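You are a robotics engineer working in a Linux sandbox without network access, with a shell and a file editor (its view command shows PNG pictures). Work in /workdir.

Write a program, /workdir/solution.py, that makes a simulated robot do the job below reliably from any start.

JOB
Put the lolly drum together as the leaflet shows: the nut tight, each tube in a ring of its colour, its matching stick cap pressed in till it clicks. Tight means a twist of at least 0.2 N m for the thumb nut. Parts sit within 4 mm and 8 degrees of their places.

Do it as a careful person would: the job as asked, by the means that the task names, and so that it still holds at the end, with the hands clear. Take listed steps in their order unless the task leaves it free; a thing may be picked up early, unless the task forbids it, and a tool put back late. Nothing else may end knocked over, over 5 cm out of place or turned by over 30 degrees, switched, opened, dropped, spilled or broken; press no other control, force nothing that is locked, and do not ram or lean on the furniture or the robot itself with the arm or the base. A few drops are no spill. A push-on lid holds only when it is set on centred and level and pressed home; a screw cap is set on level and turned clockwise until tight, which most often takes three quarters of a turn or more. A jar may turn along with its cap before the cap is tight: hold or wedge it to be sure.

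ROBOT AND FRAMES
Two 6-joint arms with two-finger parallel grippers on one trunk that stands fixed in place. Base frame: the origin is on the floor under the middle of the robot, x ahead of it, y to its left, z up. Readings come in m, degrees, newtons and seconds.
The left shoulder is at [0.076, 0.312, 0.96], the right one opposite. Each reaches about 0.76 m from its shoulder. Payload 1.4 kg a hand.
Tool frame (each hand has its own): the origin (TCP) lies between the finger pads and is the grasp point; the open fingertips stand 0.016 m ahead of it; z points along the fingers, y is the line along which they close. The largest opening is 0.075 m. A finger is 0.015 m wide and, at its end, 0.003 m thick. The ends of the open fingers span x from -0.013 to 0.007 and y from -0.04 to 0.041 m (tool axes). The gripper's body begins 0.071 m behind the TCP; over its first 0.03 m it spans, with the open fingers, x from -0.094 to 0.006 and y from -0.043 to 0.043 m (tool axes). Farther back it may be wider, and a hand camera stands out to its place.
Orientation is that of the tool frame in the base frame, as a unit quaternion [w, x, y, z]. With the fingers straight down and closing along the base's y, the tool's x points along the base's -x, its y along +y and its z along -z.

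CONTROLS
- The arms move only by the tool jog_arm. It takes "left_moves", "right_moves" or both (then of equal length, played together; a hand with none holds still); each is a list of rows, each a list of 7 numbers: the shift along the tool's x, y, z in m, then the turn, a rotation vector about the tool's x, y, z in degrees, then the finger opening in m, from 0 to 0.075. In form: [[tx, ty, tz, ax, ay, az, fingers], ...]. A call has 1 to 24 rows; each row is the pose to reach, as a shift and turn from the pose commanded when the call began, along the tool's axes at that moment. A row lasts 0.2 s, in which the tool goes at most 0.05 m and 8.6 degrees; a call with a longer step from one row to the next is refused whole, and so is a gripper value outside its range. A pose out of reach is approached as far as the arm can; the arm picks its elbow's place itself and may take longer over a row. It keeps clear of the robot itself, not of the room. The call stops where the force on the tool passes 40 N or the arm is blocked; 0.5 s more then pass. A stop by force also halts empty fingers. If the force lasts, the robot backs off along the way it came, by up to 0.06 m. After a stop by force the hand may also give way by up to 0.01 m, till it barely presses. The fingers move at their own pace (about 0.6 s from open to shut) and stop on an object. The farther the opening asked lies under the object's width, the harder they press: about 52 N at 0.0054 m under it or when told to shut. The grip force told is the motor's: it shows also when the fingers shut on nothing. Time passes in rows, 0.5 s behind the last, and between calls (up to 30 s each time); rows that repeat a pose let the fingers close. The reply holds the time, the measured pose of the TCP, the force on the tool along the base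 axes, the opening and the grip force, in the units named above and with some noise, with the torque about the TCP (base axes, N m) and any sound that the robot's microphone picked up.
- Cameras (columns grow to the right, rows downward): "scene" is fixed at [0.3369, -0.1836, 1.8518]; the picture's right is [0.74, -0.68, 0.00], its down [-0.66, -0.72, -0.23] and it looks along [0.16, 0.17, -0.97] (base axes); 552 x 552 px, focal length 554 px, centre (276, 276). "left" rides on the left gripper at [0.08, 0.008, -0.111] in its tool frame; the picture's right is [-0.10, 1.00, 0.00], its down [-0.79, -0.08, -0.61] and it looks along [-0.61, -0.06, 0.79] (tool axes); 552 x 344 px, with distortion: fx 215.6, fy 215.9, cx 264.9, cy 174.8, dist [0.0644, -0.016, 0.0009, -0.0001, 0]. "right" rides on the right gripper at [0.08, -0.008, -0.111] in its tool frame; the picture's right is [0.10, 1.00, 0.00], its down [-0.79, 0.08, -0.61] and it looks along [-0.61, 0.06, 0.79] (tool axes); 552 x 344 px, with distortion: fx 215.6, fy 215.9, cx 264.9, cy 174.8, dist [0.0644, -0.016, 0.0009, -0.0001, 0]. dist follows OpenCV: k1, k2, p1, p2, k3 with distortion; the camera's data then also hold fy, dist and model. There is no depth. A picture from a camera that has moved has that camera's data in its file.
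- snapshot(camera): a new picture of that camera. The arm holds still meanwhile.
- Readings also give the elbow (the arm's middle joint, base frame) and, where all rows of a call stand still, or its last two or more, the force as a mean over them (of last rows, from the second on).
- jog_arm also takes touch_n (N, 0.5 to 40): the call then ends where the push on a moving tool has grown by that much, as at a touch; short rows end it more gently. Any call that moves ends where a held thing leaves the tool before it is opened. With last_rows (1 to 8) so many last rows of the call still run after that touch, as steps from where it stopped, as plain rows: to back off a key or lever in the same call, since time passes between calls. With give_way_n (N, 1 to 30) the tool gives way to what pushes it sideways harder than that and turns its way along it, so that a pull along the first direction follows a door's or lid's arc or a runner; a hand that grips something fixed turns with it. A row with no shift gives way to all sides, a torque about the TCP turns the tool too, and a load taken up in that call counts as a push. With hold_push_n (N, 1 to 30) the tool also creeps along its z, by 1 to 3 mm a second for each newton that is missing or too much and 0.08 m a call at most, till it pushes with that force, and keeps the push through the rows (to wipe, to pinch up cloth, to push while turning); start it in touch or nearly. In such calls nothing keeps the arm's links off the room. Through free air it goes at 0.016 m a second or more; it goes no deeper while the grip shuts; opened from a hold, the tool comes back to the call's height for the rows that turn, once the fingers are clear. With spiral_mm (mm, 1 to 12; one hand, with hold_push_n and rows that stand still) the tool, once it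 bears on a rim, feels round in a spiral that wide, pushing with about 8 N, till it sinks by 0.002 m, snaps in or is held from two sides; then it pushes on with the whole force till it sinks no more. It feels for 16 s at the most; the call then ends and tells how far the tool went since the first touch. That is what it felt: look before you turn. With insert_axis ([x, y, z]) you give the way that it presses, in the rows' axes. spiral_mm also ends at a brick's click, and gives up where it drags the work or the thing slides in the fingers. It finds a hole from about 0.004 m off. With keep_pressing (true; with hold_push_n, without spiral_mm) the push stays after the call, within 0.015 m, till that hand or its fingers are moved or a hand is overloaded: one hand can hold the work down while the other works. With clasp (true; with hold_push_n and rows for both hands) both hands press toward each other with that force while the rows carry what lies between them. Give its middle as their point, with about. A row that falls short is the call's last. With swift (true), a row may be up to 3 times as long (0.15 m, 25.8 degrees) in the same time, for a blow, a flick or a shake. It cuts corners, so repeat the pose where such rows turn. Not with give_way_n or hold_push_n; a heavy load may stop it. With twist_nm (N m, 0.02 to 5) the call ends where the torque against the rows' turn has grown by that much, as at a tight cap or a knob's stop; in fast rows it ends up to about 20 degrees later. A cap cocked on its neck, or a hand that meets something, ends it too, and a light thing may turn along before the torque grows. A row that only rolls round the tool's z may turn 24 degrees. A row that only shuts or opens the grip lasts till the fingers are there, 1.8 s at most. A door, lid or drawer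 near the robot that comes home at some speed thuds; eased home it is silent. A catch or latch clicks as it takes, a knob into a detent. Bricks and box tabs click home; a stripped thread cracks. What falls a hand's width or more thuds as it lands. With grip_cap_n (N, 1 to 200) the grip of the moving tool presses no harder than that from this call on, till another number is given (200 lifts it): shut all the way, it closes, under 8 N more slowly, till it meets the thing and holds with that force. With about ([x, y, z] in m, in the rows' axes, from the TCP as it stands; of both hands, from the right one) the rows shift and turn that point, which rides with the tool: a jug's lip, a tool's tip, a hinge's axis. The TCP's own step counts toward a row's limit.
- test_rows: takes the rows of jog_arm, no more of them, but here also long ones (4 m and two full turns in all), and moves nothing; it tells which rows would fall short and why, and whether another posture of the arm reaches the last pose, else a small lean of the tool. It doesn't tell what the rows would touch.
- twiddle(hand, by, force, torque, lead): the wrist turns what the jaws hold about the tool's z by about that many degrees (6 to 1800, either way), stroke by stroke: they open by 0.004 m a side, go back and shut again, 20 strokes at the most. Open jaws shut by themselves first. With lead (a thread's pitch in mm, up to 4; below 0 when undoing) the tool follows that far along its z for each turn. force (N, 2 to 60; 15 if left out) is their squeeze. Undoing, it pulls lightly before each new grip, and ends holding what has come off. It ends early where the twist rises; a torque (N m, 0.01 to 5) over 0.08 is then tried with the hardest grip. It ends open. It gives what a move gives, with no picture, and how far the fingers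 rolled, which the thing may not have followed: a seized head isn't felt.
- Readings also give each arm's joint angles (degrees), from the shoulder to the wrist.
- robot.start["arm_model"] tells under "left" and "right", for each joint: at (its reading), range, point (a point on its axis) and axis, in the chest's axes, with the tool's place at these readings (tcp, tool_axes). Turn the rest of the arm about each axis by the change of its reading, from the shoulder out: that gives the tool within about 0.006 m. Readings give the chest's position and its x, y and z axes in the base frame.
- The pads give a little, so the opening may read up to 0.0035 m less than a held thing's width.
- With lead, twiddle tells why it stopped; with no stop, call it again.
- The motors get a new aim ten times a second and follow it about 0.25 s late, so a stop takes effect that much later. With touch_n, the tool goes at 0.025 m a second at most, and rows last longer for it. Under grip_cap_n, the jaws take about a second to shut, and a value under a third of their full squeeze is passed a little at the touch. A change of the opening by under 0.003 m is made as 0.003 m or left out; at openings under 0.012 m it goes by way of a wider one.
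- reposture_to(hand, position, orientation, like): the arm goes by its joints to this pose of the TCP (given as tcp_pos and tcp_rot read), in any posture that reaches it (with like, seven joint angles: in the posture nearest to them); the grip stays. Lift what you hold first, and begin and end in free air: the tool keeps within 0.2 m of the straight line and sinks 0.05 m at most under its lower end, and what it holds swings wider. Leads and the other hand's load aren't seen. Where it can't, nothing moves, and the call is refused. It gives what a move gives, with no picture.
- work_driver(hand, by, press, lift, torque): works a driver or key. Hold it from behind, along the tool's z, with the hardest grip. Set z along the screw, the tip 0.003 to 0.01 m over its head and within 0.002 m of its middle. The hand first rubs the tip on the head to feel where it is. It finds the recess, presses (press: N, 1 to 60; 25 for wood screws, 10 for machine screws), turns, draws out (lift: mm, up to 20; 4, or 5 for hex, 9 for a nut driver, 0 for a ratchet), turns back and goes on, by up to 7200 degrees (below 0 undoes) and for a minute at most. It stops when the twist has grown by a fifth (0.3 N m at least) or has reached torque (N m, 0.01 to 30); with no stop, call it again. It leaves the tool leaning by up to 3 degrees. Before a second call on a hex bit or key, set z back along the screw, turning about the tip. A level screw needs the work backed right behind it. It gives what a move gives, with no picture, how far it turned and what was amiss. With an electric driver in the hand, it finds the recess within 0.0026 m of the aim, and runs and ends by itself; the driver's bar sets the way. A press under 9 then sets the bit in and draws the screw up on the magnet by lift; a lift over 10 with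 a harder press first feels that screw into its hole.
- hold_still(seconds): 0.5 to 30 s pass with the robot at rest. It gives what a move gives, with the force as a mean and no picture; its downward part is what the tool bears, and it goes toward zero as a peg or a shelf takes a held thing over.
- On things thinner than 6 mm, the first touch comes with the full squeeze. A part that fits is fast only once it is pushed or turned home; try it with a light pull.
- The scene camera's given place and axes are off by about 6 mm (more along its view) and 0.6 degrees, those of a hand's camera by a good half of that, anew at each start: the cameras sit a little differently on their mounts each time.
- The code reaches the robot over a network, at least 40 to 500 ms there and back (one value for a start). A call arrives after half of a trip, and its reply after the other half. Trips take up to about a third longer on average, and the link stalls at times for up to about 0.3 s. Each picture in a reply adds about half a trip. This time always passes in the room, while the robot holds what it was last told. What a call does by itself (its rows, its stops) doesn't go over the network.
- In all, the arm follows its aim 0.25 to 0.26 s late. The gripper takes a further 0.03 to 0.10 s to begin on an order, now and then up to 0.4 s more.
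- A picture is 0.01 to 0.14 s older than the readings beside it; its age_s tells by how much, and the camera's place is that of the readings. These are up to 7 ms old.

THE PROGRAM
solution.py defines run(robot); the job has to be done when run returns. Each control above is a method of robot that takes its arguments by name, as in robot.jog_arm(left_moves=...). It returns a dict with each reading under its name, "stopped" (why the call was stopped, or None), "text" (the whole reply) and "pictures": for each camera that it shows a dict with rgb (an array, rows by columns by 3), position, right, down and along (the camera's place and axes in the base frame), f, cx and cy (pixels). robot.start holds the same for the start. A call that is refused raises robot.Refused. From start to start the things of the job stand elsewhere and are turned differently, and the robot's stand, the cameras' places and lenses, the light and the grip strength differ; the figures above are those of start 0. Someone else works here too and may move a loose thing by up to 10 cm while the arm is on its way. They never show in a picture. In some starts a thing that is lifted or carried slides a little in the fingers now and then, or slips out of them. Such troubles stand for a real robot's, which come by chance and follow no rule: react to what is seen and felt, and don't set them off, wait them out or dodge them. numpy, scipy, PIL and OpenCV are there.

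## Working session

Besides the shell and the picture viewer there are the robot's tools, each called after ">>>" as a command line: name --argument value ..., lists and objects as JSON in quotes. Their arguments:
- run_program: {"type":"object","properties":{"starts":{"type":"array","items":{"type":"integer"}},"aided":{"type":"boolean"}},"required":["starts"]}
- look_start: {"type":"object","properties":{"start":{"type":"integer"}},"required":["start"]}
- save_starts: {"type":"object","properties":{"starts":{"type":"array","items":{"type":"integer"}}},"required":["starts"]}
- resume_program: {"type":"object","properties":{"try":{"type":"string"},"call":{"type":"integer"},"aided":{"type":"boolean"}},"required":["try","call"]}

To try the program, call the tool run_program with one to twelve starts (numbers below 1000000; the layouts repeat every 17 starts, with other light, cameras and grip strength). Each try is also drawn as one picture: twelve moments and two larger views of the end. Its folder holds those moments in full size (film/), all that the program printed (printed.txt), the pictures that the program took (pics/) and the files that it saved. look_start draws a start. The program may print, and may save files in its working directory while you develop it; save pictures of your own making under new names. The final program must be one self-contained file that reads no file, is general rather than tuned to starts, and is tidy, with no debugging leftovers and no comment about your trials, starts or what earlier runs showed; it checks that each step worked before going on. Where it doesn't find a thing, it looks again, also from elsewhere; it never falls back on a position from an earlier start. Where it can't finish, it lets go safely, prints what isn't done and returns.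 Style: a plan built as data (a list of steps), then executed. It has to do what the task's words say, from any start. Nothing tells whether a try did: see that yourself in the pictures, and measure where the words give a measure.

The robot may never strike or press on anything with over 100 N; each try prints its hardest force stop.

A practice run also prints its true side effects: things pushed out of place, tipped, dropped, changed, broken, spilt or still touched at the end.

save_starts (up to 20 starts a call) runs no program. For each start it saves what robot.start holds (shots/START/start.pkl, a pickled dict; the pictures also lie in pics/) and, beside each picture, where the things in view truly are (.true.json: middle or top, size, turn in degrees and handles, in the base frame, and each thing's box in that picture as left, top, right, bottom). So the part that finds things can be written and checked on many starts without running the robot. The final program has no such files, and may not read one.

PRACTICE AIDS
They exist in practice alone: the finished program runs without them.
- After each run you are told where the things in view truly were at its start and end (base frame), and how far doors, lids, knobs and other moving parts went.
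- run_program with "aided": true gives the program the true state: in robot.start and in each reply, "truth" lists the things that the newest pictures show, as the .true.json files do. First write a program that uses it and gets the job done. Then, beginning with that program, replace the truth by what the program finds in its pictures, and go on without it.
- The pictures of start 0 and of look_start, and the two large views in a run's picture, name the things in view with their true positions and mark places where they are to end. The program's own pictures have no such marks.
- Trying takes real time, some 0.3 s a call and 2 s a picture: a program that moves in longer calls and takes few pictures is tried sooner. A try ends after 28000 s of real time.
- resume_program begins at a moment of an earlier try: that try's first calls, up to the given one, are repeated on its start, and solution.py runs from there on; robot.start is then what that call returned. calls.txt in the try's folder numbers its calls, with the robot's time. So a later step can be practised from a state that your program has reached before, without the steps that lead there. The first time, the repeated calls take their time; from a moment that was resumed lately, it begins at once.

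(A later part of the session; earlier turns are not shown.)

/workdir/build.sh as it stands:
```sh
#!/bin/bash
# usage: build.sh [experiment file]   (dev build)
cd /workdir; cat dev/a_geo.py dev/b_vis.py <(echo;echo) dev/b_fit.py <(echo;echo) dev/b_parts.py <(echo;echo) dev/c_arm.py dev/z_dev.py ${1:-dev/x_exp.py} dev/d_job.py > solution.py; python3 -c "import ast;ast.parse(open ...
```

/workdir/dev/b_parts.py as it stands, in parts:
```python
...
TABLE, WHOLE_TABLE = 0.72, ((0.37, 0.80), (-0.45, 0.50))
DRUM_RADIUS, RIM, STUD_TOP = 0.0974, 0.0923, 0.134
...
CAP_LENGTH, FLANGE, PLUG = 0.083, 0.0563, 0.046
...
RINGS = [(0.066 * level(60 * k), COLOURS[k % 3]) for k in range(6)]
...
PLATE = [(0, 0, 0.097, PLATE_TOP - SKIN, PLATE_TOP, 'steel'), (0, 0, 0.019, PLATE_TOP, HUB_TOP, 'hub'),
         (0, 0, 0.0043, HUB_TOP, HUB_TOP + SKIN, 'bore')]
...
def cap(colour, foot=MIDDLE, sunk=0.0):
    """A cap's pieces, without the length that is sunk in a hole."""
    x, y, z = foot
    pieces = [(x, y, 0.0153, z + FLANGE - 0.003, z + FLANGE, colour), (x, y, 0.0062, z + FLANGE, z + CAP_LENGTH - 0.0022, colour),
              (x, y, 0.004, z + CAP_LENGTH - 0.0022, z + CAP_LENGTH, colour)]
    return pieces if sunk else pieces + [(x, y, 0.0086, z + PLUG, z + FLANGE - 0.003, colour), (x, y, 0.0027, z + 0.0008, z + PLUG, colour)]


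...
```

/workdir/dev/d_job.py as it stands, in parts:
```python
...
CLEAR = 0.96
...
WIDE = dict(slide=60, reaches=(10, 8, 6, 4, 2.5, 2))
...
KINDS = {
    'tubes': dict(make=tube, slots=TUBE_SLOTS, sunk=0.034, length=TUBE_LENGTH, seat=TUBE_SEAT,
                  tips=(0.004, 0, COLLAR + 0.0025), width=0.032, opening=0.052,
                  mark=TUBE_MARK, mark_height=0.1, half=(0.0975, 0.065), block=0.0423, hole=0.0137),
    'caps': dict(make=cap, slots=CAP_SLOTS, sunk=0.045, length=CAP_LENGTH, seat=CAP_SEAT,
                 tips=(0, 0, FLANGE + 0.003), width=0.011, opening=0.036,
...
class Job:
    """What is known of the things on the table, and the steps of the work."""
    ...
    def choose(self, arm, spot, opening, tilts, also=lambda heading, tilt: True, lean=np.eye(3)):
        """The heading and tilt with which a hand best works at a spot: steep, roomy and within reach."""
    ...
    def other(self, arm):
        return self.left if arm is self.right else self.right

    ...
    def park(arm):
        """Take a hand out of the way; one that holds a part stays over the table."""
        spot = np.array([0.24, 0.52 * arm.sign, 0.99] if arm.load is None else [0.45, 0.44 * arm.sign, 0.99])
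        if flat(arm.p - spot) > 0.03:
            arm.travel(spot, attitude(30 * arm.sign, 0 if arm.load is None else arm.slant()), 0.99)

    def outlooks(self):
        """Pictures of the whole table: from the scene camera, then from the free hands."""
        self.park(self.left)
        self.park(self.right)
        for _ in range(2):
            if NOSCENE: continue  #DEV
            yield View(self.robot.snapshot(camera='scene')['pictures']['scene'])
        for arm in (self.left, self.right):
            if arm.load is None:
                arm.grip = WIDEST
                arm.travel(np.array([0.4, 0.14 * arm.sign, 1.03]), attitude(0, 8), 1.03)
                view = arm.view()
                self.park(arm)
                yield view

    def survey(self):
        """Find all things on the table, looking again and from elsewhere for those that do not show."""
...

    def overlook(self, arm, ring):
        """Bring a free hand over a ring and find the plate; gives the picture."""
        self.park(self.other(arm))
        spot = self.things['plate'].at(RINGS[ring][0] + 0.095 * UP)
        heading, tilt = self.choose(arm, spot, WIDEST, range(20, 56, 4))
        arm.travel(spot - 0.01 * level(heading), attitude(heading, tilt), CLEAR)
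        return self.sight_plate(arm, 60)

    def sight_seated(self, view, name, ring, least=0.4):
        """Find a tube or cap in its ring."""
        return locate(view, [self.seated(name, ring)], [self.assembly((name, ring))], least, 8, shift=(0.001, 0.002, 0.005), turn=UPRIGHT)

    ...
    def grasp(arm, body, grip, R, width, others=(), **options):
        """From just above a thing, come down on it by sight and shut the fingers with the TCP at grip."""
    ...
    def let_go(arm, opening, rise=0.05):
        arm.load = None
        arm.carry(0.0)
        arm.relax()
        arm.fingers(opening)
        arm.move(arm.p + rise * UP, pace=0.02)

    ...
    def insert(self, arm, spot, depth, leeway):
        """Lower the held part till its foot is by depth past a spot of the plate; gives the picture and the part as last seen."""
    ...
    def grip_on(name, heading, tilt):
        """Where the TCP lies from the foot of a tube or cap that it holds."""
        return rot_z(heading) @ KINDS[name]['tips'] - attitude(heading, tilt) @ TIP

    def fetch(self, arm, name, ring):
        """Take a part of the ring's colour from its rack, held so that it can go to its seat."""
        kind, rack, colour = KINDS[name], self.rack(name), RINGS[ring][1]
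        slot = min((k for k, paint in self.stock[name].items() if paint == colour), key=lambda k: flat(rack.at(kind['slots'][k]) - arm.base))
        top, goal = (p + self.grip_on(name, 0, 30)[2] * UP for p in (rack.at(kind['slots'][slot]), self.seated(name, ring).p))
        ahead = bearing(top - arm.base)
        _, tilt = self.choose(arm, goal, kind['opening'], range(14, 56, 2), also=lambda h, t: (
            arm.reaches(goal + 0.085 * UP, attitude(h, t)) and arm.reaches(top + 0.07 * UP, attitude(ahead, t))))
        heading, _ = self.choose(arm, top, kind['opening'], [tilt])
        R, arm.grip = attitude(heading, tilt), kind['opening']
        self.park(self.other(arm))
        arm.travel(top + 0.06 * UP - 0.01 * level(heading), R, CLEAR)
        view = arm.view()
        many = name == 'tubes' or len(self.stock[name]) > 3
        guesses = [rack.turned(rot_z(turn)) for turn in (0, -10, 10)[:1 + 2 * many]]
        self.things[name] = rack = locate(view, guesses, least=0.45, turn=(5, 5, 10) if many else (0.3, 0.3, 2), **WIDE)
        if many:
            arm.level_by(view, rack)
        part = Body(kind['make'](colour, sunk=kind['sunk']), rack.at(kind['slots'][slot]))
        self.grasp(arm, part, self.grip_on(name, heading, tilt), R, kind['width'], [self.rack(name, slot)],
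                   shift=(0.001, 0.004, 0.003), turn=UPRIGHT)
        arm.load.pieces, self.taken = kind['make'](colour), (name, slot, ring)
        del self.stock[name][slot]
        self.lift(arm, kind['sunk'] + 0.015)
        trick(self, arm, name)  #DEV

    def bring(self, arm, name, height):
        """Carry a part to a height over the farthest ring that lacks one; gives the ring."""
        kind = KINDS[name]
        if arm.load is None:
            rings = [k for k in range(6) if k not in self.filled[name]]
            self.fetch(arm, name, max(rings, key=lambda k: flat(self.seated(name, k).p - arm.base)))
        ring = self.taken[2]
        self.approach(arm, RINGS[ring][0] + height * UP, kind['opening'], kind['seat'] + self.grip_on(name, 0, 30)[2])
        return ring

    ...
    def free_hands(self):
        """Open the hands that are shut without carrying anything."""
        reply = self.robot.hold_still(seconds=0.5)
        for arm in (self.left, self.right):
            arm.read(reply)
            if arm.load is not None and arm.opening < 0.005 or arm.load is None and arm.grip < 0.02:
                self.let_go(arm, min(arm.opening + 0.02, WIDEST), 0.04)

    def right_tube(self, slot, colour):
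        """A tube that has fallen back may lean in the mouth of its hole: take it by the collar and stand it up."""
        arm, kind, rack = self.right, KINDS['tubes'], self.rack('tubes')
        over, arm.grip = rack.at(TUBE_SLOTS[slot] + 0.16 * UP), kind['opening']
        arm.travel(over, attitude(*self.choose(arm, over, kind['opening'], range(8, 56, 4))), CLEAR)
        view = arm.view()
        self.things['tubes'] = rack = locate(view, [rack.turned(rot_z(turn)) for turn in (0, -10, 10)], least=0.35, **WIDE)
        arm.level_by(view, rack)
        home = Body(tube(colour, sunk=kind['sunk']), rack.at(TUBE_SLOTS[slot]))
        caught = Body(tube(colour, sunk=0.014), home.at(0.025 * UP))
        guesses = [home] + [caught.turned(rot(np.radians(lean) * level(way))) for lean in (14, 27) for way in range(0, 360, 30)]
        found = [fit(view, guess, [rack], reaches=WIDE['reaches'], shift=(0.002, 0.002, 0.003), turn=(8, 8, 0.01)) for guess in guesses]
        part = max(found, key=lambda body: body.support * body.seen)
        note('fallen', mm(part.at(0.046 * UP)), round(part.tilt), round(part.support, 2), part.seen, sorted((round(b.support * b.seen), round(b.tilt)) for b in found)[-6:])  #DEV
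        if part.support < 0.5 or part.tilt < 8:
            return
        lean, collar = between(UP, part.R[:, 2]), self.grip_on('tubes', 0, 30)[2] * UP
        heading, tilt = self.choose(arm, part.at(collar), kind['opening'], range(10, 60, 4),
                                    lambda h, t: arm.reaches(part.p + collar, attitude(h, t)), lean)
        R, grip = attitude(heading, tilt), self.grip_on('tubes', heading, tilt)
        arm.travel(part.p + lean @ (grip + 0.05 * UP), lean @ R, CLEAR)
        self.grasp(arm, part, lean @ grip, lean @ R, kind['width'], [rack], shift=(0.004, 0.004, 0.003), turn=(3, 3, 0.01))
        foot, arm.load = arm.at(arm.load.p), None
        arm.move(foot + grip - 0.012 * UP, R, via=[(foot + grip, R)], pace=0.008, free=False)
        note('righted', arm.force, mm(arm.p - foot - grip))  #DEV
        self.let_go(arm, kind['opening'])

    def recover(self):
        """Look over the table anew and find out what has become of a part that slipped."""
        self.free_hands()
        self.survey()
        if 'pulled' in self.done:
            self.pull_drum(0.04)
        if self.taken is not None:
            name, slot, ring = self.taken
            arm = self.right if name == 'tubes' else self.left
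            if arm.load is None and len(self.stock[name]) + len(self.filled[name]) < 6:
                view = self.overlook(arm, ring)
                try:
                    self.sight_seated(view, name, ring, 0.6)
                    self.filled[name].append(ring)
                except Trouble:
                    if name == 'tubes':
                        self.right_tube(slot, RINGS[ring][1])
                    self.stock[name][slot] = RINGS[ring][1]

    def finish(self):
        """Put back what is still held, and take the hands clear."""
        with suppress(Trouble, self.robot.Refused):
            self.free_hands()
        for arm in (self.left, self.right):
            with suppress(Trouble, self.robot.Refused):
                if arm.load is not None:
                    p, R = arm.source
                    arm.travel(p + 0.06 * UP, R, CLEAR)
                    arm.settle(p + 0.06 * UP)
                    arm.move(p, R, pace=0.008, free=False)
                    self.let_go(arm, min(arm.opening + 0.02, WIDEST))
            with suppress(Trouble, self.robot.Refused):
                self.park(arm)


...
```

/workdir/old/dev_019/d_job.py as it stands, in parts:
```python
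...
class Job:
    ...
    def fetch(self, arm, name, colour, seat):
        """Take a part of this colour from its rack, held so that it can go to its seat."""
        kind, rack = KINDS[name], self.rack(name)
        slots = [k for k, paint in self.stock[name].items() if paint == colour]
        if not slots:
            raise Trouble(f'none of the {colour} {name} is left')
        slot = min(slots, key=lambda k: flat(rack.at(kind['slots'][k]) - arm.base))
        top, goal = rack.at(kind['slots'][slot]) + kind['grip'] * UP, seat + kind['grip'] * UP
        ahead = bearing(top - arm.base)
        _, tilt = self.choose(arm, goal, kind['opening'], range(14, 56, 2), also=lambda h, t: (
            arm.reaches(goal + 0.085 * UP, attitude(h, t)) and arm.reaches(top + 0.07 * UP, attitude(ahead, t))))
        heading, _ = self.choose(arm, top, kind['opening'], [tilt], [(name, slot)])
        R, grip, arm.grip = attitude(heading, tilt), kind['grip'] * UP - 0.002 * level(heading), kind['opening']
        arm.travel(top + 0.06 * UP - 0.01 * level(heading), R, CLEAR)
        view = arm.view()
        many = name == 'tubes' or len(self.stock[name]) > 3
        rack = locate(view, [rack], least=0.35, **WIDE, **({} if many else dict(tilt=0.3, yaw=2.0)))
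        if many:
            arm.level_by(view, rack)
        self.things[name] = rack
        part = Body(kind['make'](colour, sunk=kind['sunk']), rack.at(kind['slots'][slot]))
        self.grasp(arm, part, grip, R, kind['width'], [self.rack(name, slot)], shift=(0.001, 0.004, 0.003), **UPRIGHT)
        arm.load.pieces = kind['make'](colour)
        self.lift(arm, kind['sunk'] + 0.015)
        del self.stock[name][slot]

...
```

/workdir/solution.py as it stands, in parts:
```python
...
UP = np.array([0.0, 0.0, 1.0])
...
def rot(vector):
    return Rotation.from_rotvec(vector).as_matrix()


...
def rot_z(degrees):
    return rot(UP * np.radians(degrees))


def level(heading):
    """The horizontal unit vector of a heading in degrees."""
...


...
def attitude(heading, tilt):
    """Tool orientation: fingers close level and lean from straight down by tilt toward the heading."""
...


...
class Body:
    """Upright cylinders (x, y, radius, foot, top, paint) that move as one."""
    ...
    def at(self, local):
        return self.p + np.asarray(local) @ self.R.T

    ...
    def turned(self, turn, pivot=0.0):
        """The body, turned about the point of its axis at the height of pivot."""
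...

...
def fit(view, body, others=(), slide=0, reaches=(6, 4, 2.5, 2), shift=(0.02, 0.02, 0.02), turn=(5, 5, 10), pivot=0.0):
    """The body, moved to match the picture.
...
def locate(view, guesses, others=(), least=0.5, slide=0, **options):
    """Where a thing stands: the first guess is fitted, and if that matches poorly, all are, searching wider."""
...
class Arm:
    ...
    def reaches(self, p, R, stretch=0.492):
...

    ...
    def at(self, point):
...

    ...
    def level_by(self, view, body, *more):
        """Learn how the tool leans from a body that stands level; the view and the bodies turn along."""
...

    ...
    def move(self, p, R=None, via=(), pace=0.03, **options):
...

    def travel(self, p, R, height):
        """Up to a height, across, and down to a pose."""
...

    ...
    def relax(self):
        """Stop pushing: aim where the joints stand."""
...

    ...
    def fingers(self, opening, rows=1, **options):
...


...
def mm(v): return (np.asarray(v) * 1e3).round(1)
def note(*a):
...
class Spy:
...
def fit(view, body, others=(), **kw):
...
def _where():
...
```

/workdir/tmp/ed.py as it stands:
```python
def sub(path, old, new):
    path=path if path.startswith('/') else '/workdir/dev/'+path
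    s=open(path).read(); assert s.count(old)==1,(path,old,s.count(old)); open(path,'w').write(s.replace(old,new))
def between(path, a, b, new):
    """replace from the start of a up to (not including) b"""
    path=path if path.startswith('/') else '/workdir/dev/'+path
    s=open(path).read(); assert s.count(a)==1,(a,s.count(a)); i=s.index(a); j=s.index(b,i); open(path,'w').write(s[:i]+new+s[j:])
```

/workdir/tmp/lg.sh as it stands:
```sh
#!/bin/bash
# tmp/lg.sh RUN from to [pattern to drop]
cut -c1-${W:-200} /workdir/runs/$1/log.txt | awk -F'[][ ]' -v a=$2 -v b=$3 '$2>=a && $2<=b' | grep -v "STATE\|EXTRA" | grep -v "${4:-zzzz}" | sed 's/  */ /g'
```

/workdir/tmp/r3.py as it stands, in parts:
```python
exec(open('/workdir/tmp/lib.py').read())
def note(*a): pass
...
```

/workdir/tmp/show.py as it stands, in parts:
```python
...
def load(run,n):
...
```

```bash
cd /workdir && python3 - <<'EOF'
import sys; sys.path.insert(0,'/workdir/tmp')
from ed import *
between('d_job.py',"    def right_tube(self, slot, colour):","    def recover(self):",'''    def stand_up(self, arm, name, slot, colour):
        """A part that has fallen back may lean in the mouth of its hole: take it by the head and right it."""
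        kind, rack = KINDS[name], self.rack(name)
        over, arm.grip = rack.at(kind['slots'][slot] + 0.16 * UP), kind['opening']
        arm.travel(over, attitude(*self.choose(arm, over, kind['opening'], range(8, 56, 4))), CLEAR)
        view = arm.view()
        rack = self.sight_rack(arm, view, name, 0.35)
        home = Body(kind['make'](colour, sunk=kind['sunk']), rack.at(kind['slots'][slot]))
        caught = Body(kind['make'](colour, sunk=0.014), home.at((kind['sunk'] - 0.009) * UP))
        guesses = [home] + [caught.turned(rot(np.radians(lean) * level(way))) for lean in (14, 27) for way in range(0, 360, 30)]
        found = [fit(view, guess, [rack], reaches=WIDE['reaches'], shift=(0.002, 0.002, 0.003), turn=(8, 8, 0.01)) for guess in guesses]
        part = max(found, key=lambda body: body.support * body.seen)
        note('fallen', mm(part.at(kind['length'] / 2 * UP)), round(part.tilt), round(part.support, 2), part.seen, sorted((round(b.support * b.seen), round(b.tilt)) for b in found)[-6:])  #DEV
        if part.support < 0.5 or part is found[0]:
            return
        lean, head = between(UP, part.R[:, 2]), self.grip_on(name, 0, 30)[2] * UP
        heading, tilt = self.choose(arm, part.at(head), kind['opening'], range(10, 60, 4),
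                                    lambda h, t: arm.reaches(part.p + head, attitude(h, t)), lean)
        R, grip = attitude(heading, tilt), self.grip_on(name, heading, tilt)
        arm.travel(part.p + lean @ (grip + 0.05 * UP), lean @ R, CLEAR)
        self.grasp(arm, part, lean @ grip, lean @ R, kind['width'], [rack], shift=(0.004, 0.004, 0.003), turn=(3, 3, 0.01))
        foot, arm.load = arm.at(arm.load.p), None
        arm.move(foot + grip - 0.012 * UP, R, via=[(foot + grip, R)], pace=0.008, free=False)
        note('righted', arm.force, mm(arm.p - foot - grip))  #DEV
        self.let_go(arm, kind['opening'])

''')
sub('d_job.py',"""                    if name == 'tubes':
                        self.right_tube(slot, RINGS[ring][1])
""","""                    self.stand_up(arm, name, slot, RINGS[ring][1])
""")
between('d_job.py',"""        view = arm.view()
        many = name""","        part = Body(kind['make'](colour, sunk=kind['sunk']), rack.at(kind['slots'][slot]))\n        self.grasp","""        rack = self.sight_rack(arm, arm.view(), name)
""")
sub('d_job.py',"""    def overlook(self, arm, ring):
""","""    def sight_rack(self, arm, view, name, least=0.45):
        \"\"\"Find a rack; a few caps alone do not show how theirs is turned.\"\"\"
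        if name == 'tubes' or len(self.stock[name]) > 3:
            rack = locate(view, [self.rack(name).turned(rot_z(turn)) for turn in (0, -10, 10)], least=least, **WIDE)
            arm.level_by(view, rack)
        else:
            rack = locate(view, [self.rack(name)], least=least, turn=(0.3, 0.3, 2), **WIDE)
        self.things[name] = rack
        return rack

    def overlook(self, arm, ring):
""")
sub('d_job.py',"""        kind, rack = KINDS[name], self.rack(name)
        over, arm.grip = rack.at(kind['slots'][slot] + 0.16 * UP), kind['opening']
""","""        kind = KINDS[name]
        over, arm.grip = self.things[name].at(kind['slots'][slot] + 0.16 * UP), kind['opening']
""")
sub('b_parts.py',"""    return pieces if sunk else pieces + [(x, y, 0.0086, z + PLUG, z + FLANGE - 0.003, colour), (x, y, 0.0027, z + 0.0008, z + PLUG, colour)]
""","""    stem = [(x, y, 0.0086, z + PLUG, z + FLANGE - 0.003, colour), (x, y, 0.0027, z + max(sunk, 0.0008), z + PLUG, colour)]
    return pieces if sunk > 0.04 else pieces + stem
""")
EOF
cat > dev/e15.py <<'EOF'
def run(robot):
    robot = Spy(robot)
    job = Job(robot)
    job.survey()
    seed = int(abs(job.left.p[1]) * 1e4)
    rng = np.random.default_rng(seed)
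    job.things['plate'] = Body(PLATE, np.array([0.48, 0.02, TABLE + RIM]), rot_z(-90))
    arm, name = job.left, 'caps'
    def state(ring): 
        job.park(arm); robot.snapshot(camera='scene')
        return [(t['centre'][2], t['tilt']) for t in robot.truth if RINGS[ring][1] in t['name'] and name[:3] in t['name']]
    for ring in (0, 1, 2, 0, 1):
        try:
            job.lift = lambda arm, h: arm.move(arm.p + 0.039 * UP, pace=0.008)
            job.fetch(arm, name, ring)
            slot = job.taken[1]
            foot = arm.at(arm.load.p); way = rng.uniform(0, 360); ang = rng.uniform(12, 20)
            T = rot(np.radians(ang) * level(way))
            arm.load = None
            p, R = foot + T @ (arm.p - foot), T @ arm.R
            if not arm.reaches(p, R):
                T = T.T; p, R = foot + T @ (arm.p - foot), T @ arm.R
            arm.move(p, R, pace=0.008, free=False)
            arm.relax()
            arm.fingers(0.036)
            arm.move(arm.p + 0.05 * T @ UP)
            a = state(ring)
            note('TRUE', [(t['centre'], t['tilt']) for t in robot.truth if RINGS[ring][1] in t['name'] and name[:3] in t['name']])
            try:
                job.stand_up(arm, name, slot, RINGS[ring][1])
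            except Trouble as e: print('  trouble', e, _where()); job.free_hands()
            job.stock[name][slot] = RINGS[ring][1]
            print(RINGS[ring][1], slot, round(way), round(ang), a, '->', state(ring))
        except Trouble as e: print(name, ring, e, _where()); job.free_hands()
EOF
echo "def save_state(job, tag): pass" >> dev/x_tricks.py
./build.sh | grep -v "unused"; cat dev/e15.py >> solution.py; W=170 tmp/lg.sh 026_start62 560 610 | tail -42 | head -30; grep -h "fallen" runs/026_start63/log.txt
```

```text
never used load_state
[561 881s] fit 255 green 3 seen 66 sup 0.94 moved [-0.1 -1.3 0.4] turn [0. 0. 0.]
[569 890s] shut [-2.1 1. -0.9] 0.0113 [0. 0. 3.7]
[570 892s] TRICK drop left
[573 896s] TROUBLE a part has slipped out of the left hand @ set_cap>bring>fetch>trick>_drop>fingers>send
[574 896s] ===== 17 set_cap 20.0
[580 905s] survey plate [474. -14. 720.] -85 0.49
[580 905s] choose left [414. 13.5 907.3] [ 20. -16. 20.] ahead -39
[582 910s] fit 256 steel 49 seen 474 sup 0.93 moved [ 6.4 11. 0.5] turn [ 0. -0. -0.1]
[582 910s] fit 257 green 3 seen 13 sup 0.45 moved [-0.2 -0.3 -1.6] turn [ 0. -0. -0.]
[582 910s] fit 258 green 3 seen 2 sup 0.12 moved [ -0.4 0.5 -13.1] turn [-0. -0.1 -0. ]
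[582 910s] choose left [420.5 24.7 860.2] [ 14. -15. 14.] ahead -37
[582 910s] choose left [475.9 212.1 802.8] [20. 11. 14.] ahead -12
[584 915s] fit 259 bore 8 seen 60 sup 0.51 moved [-0.2 -0.1 -0.2] turn [ 0. 0. -0.3]
[584 915s] fit 260 bore 8 seen 60 sup 0.51 moved [-0.2 -0.1 -0.2] turn [ 0. 0. -0.3]
[586 916s] fit 261 green 3 seen 7 sup 0.10 moved [-0.2 3.3 0.3] turn [-0. 0. -0.]
[586 916s] fit 262 green 3 seen 6 sup 0.08 moved [ 0.8 -3.5 4.2] turn [0. 0.1 0. ]
[586 916s] TROUBLE a thing does not show where it was expected @ set_cap>bring>fetch>grasp>locate
[587 916s] ===== 17 set_cap -20.0
[590 923s] survey plate [474. -14. 720.] -85 0.49
[590 923s] choose left [414.1 13.7 859.8] [ 14. -61. 14.] ahead -39
[590 923s] choose left [475.5 211.9 802.6] [ 21. -34. 14.] ahead -12
[592 928s] fit 263 bore 8 seen 36 sup 0.38 moved [-1.4 -3.3 0.2] turn [ 0. 0. -0.2]
[592 928s] fit 264 bore 8 seen 36 sup 0.38 moved [-1.4 -3.3 0.2] turn [ 0. 0. -0.2]
[592 928s] TROUBLE a thing does not show where it was expected @ set_cap>bring>fetch>locate
[593 928s] ===== 17 set_cap 35.0
[596 934s] survey plate [474. -14. 720.] -85 0.49
[596 934s] survey caps [476. 271.2 720. ] -93 0.76
[596 934s] choose left [414.1 13.7 859.8] [14. -1. 14.] ahead -39
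[596 934s] choose left [501.5 215.9 804.4] [18. 27. 14.] ahead -11
[598 939s] fit 265 bore 8 seen 30 sup 0.24 moved [ 0.1 -1.9 24.4] turn [ 0. 0. -0.2]
[332 550s] fallen [ 453.9 -158.1  776. ] 1 0.88 96 [(7, 12), (9, 10), (20, 9), (20, 9), (21, 9), (85, 1)]
[384 638s] fallen [ 511.8 -286.2  799.4] 15 0.87 122 [(44, 16), (101, 14), (102, 14), (105, 14), (106, 15), (106, 15)]
[453 754s] fallen [ 512.6 -131.4  778.9] 1 0.87 103 [(9, 5), (9, 5), (14, 10), (15, 14), (18, 10), (89, 1)]
[524 867s] fallen [ 538.5 -192.8  778.6] 0 0.93 111 [(16, 6), (18, 7), (19, 10), (19, 10), (21, 11), (104, 0)]
```

>>> run_program --starts '[4,5,6]' --aided true

```text
start 4: the program ran to its end; ended at 188 s after 101 calls; force stops 0; side effects: none; picture: runs/027_start4/film.png
truly, at the start (base frame, m): lolly drum middle [0.596, 0.031, 0.787], turned -92.0 degrees; drum plate middle [0.666, 0.283, 0.734], turned -92.0 degrees; red lolly tube middle [0.522, -0.158, 0.774], turned -96.0 degrees; green lolly tube middle [0.458, -0.151, 0.774], turned -96.0 degrees; orange lolly tube middle [0.515, -0.221, 0.774], turned -96.0 degrees; red lolly tube middle [0.444, -0.278, 0.774], turned -96.0 degrees; green lolly tube middle [0.508, -0.285, 0.774], turned -96.0 degrees; orange lolly tube middle [0.451, -0.215, 0.774], turned -96.0 degrees; thumb nut middle [0.425, 0.033, 0.728], turned -69.0 degrees; red stick cap middle [0.451, 0.213, 0.771], turned -88.0 degrees; green stick cap middle [0.507, 0.215, 0.771], turned -88.0 degrees; orange stick cap middle [0.448, 0.321, 0.771], turned -88.0 degrees; red stick cap middle [0.506, 0.269, 0.771], turned -88.0 degrees; green stick cap middle [0.45, 0.267, 0.771], turned -88.0 degrees; orange stick cap middle [0.504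, 0.323, 0.771], turned -88.0 degrees; tube holder middle [0.483, -0.218, 0.74], turned -96.0 degrees
truly, at the end (base frame, m): lolly drum middle [0.596, 0.031, 0.787], turned -92.0 degrees; drum plate middle [0.666, 0.283, 0.734], turned -92.0 degrees; red lolly tube middle [0.522, -0.158, 0.774], turned -96.0 degrees; green lolly tube middle [0.458, -0.151, 0.774], turned -96.0 degrees; orange lolly tube middle [0.515, -0.221, 0.774], turned -96.0 degrees; red lolly tube middle [0.444, -0.278, 0.774], turned -96.0 degrees; green lolly tube middle [0.508, -0.285, 0.774], turned -96.0 degrees; orange lolly tube middle [0.451, -0.215, 0.774], turned -96.0 degrees; thumb nut middle [0.425, 0.033, 0.728], turned -69.0 degrees; red stick cap middle [0.451, 0.213, 0.771], turned -74.0 degrees; green stick cap middle [0.507, 0.215, 0.771], turned -88.0 degrees; orange stick cap middle [0.448, 0.321, 0.771], turned -97.0 degrees; red stick cap middle [0.506, 0.269, 0.771], turned -88.0 degrees; green stick cap middle [0.45, 0.267, 0.771], turned -73.0 degrees; orange stick cap middle [0.504, 0.323, 0.771], turned -88.0 degrees; stick holder middle [0.478, 0.268, 0.747], turned -88.0 degrees
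red 5 213 17 [(0.806, 17), (0.771, 0)] -> [(0.771, 0), (0.771, 0)]
green 4 40 13 [(0.771, 0), (0.771, 0)] -> [(0.771, 0), (0.771, 0)]
orange 3 96 15 [(0.771, 0), (0.771, 0)] -> [(0.771, 0), (0.771, 0)]
red 5 296 15 [(0.771, 0), (0.771, 0)] -> [(0.771, 0), (0.771, 0)]
green 4 136 16 [(0.771, 0), (0.771, 0)] -> [(0.771, 0), (0.771, 0)]

start 5: the program ran to its end; ended at 201 s after 89 calls; force stops 0; side effects: none; picture: runs/027_start5/film.png
truly, at the start (base frame, m): lolly drum middle [0.568, 0.042, 0.787], turned -89.0 degrees; drum plate middle [0.658, 0.266, 0.734], turned -88.0 degrees; red lolly tube middle [0.512, -0.151, 0.774], turned -73.0 degrees; green lolly tube middle [0.451, -0.17, 0.774], turned -73.0 degrees; orange lolly tube middle [0.531, -0.213, 0.774], turned -73.0 degrees; red lolly tube middle [0.489, -0.293, 0.774], turned -73.0 degrees; green lolly tube middle [0.55, -0.274, 0.774], turned -73.0 degrees; orange lolly tube middle [0.47, -0.231, 0.774], turned -73.0 degrees; thumb nut middle [0.432, 0.05, 0.728], turned -114.0 degrees; red stick cap middle [0.433, 0.2, 0.771], turned -103.0 degrees; green stick cap middle [0.488, 0.187, 0.771], turned -103.0 degrees; orange stick cap middle [0.458, 0.305, 0.771], turned -103.0 degrees; red stick cap middle [0.5, 0.24, 0.771], turned -103.0 degrees; green stick cap middle [0.446, 0.253, 0.771], turned -103.0 degrees; orange stick cap middle [0.513, 0.292, 0.771], turned -103.0 degrees; stick holder middle [0.473, 0.246, 0.747], turned -103.0 degrees
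truly, at the end (base frame, m): lolly drum middle [0.568, 0.042, 0.787], turned -89.0 degrees; drum plate middle [0.658, 0.266, 0.734], turned -88.0 degrees; red lolly tube middle [0.512, -0.151, 0.774], turned -73.0 degrees; green lolly tube middle [0.451, -0.17, 0.774], turned -73.0 degrees; orange lolly tube middle [0.531, -0.213, 0.774], turned -73.0 degrees; red lolly tube middle [0.489, -0.293, 0.774], turned -73.0 degrees; green lolly tube middle [0.55, -0.274, 0.774], turned -73.0 degrees; orange lolly tube middle [0.47, -0.231, 0.774], turned -73.0 degrees; thumb nut middle [0.432, 0.05, 0.728], turned -114.0 degrees; red stick cap middle [0.433, 0.201, 0.771], turned -118.0 degrees; green stick cap middle [0.488, 0.187, 0.771], turned -103.0 degrees; orange stick cap middle [0.458, 0.306, 0.771], turned -120.0 degrees; red stick cap middle [0.5, 0.24, 0.771], turned -103.0 degrees; green stick cap middle [0.445, 0.253, 0.771], turned -116.0 degrees; orange stick cap middle [0.513, 0.292, 0.771], turned -103.0 degrees; stick holder middle [0.473, 0.246, 0.747], turned -103.0 degrees
red 5 6 14 [(0.771, 0), (0.771, 0)] -> [(0.771, 0), (0.771, 0)]
green 4 162 16 [(0.771, 0), (0.771, 0)] -> [(0.771, 0), (0.771, 0)]
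orange 3 349 18 [(0.771, 0), (0.771, 0)] -> [(0.771, 0), (0.771, 0)]
red 5 64 13 [(0.771, 0), (0.771, 0)] -> [(0.771, 0), (0.771, 0)]
green 4 185 16 [(0.771, 0), (0.771, 0)] -> [(0.771, 0), (0.771, 0)]

start 6: the program ran to its end; ended at 206 s after 106 calls; force stops 0; side effects: none; picture: runs/027_start6/film.png
truly, at the start (base frame, m): lolly drum middle [0.608, 0.041, 0.787], turned -97.0 degrees; drum plate middle [0.668, 0.284, 0.734], turned -93.0 degrees; red lolly tube middle [0.543, -0.159, 0.774], turned -107.0 degrees; green lolly tube middle [0.482, -0.141, 0.774], turned -107.0 degrees; orange lolly tube middle [0.524, -0.221, 0.774], turned -107.0 degrees; red lolly tube middle [0.444, -0.263, 0.774], turned -107.0 degrees; green lolly tube middle [0.505, -0.282, 0.774], turned -107.0 degrees; orange lolly tube middle [0.463, -0.202, 0.774], turned -107.0 degrees; thumb nut middle [0.464, -0.062, 0.728], turned -100.0 degrees; red stick cap middle [0.448, 0.222, 0.771], turned -92.0 degrees; green stick cap middle [0.504, 0.22, 0.771], turned -92.0 degrees; orange stick cap middle [0.452, 0.33, 0.771], turned -92.0 degrees; red stick cap middle [0.506, 0.274, 0.771], turned -92.0 degrees; green stick cap middle [0.45, 0.276, 0.771], turned -92.0 degrees; orange stick cap middle [0.508, 0.328, 0.771], turned -92.0 degrees; stick holder middle [0.478, 0.275, 0.747], turned -92.0 degrees
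truly, at the end (base frame, m): lolly drum middle [0.608, 0.041, 0.787], turned -97.0 degrees; drum plate middle [0.668, 0.284, 0.734], turned -93.0 degrees; red lolly tube middle [0.543, -0.159, 0.774], turned -107.0 degrees; green lolly tube middle [0.482, -0.141, 0.774], turned -107.0 degrees; orange lolly tube middle [0.524, -0.221, 0.774], turned -107.0 degrees; red lolly tube middle [0.444, -0.263, 0.774], turned -107.0 degrees; green lolly tube middle [0.505, -0.282, 0.774], turned -107.0 degrees; orange lolly tube middle [0.463, -0.202, 0.774], turned -107.0 degrees; thumb nut middle [0.464, -0.062, 0.728], turned -100.0 degrees; red stick cap middle [0.445, 0.224, 0.771], turned -138.0 degrees; green stick cap middle [0.501, 0.221, 0.771], turned -94.0 degrees; orange stick cap middle [0.452, 0.331, 0.771], turned -110.0 degrees; red stick cap middle [0.504, 0.274, 0.771], turned -94.0 degrees; green stick cap middle [0.449, 0.279, 0.771], turned -80.0 degrees; orange stick cap middle [0.508, 0.328, 0.771], turned -94.0 degrees; stick holder middle [0.477, 0.276, 0.747], turned -94.0 degrees
red 5 10 14 [(0.771, 0), (0.771, 0)] -> [(0.771, 0), (0.771, 0)]
green 4 114 20 [(0.771, 0), (0.806, 15)] -> [(0.771, 0), (0.771, 0)]
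orange 3 132 18 [(0.771, 0), (0.771, 0)] -> [(0.771, 0), (0.771, 0)]
red 5 127 16 [(0.806, 15), (0.771, 0)] -> [(0.771, 0), (0.771, 0)]
green 4 73 19 [(0.771, 0), (0.771, 0)] -> [(0.771, 0), (0.771, 0)]
```

```bash
cd /workdir && grep -h "fallen" runs/027_start*/log.txt | cut -c1-150; python3 - <<'EOF'
import sys; sys.path.insert(0,'/workdir/tmp')
from ed import *
between('d_job.py',"        if self.taken is not None:","    def finish(self):",'''        if self.taken is None:
            return
        name, slot, ring = self.taken
        arm, colour = self.right if name == 'tubes' else self.left, RINGS[ring][1]
        if arm.load is None and ring not in self.filled[name]:
            self.stock[name].pop(slot, None)
            part = self.sight_fallen(arm, name, slot, colour)
            if part is None:
                self.sight_seated(self.overlook(arm, ring), name, ring, 0.6)
                self.filled[name].append(ring)
            else:
                if part.tilt > 8:
                    self.stand_up(arm, name, part)
                self.stock[name][slot] = colour

''')
between('d_job.py',"    def stand_up(self, arm, name, slot, colour):","        lean, head =",'''    def sight_fallen(self, arm, name, slot, colour):
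        """Look for a part that has fallen back into its hole, or leans in the mouth of it; None if it is not there."""
        kind = KINDS[name]
        over, arm.grip = self.things[name].at(kind['slots'][slot] + 0.16 * UP), kind['opening']
        self.park(self.other(arm))
        arm.travel(over, attitude(*self.choose(arm, over, kind['opening'], range(8, 56, 4))), CLEAR)
        view = arm.view()
        rack = self.sight_rack(arm, view, name, 0.35)
        home = Body(kind['make'](colour, sunk=kind['sunk']), rack.at(kind['slots'][slot]))
        caught = Body(kind['make'](colour, sunk=0.014), home.at((kind['sunk'] - 0.009) * UP))
        guesses = [home] + [caught.turned(rot(np.radians(lean) * level(way))) for lean in (14, 27) for way in range(0, 360, 30)]
        found = [fit(view, guess, [rack], reaches=WIDE['reaches'], shift=(0.002, 0.002, 0.003), turn=(8, 8, 0.01)) for guess in guesses]
        part = max(found, key=lambda body: body.support * body.seen)
        note('fallen', mm(part.at(kind['length'] / 2 * UP)), round(part.tilt), round(part.support, 2), part.seen, sorted((round(b.support * b.seen), round(b.tilt)) for b in found)[-6:])  #DEV
        return part if part.support > 0.5 else None

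    def stand_up(self, arm, name, part):
        """Take a leaning part by its head, right it and let it down into its hole."""
        kind = KINDS[name]
''')
sub('d_job.py',"kind['width'], [rack], shift=(0.004, 0.004, 0.003)","kind['width'], [self.rack(name)], shift=(0.004, 0.004, 0.003)")
EOF
sed -i 's/_T\[.lay.\] == 11 and name == .caps. and n in (2, 7)/_T["lay"] == 11 and name == "caps" and n in (2, 7, 8)/' dev/x_tricks.py
./build.sh dev/x_tricks.py | grep -v unused
```

```text
[20 35s] fallen [444.3 220.4 810.1] 16 1.0 64 [(60, 14), (61, 15), (62, 15), (62, 15), (63, 16), (64, 16)]
[46 82s] fallen [450.2 265.3 774.9] 1 1.0 49 [(8, 14), (9, 14), (10, 14), (10, 15), (10, 15), (49, 1)]
[64 116s] fallen [449.2 320.4 775.7] 1 1.0 48 [(4, 17), (6, 14), (10, 14), (11, 14), (13, 14), (48, 1)]
[82 150s] fallen [451.4 212.3 773.9] 0 1.0 47 [(10, 13), (10, 14), (10, 14), (10, 14), (11, 13), (47, 0)]
[99 182s] fallen [450.6 264.8 774.6] 1 1.0 49 [(8, 14), (9, 14), (9, 15), (10, 15), (10, 15), (49, 1)]
[18 39s] fallen [433.8 202.3 771.9] 0 1.0 49 [(9, 14), (9, 14), (9, 15), (10, 14), (10, 14), (49, 0)]
[35 77s] fallen [446.2 252.5 771.1] 0 1.0 49 [(8, 13), (8, 14), (9, 13), (9, 15), (9, 15), (49, 0)]
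[53 118s] fallen [458.3 304.9 772.5] 0 0.98 48 [(11, 15), (14, 15), (17, 15), (18, 16), (19, 14), (47, 0)]
[70 156s] fallen [434.4 202.  772. ] 0 1.0 49 [(9, 14), (9, 14), (9, 14), (9, 14), (10, 15), (49, 0)]
[87 194s] fallen [446.3 253.3 771.6] 0 1.0 51 [(8, 15), (9, 14), (9, 14), (9, 15), (11, 14), (51, 0)]
[18 34s] fallen [447.7 222.5 772.2] 0 1.0 48 [(9, 15), (10, 15), (10, 16), (10, 16), (11, 16), (48, 0)]
[35 68s] fallen [456.  281.  805.5] 15 0.91 73 [(63, 14), (63, 15), (63, 15), (65, 15), (66, 15), (67, 15)]
[61 118s] fallen [451.7 330.2 773. ] 1 1.0 49 [(9, 16), (11, 15), (12, 18), (14, 17), (16, 17), (49, 1)]
[78 151s] fallen [450.6 230.5 806.2] 16 0.92 72 [(63, 16), (64, 14), (64, 15), (64, 15), (65, 15), (66, 16)]
[104 200s] fallen [449.2 276.9 771.7] 1 1.0 50 [(8, 17), (9, 15), (9, 16), (9, 16), (10, 16), (50, 1)]
never used load_state
```

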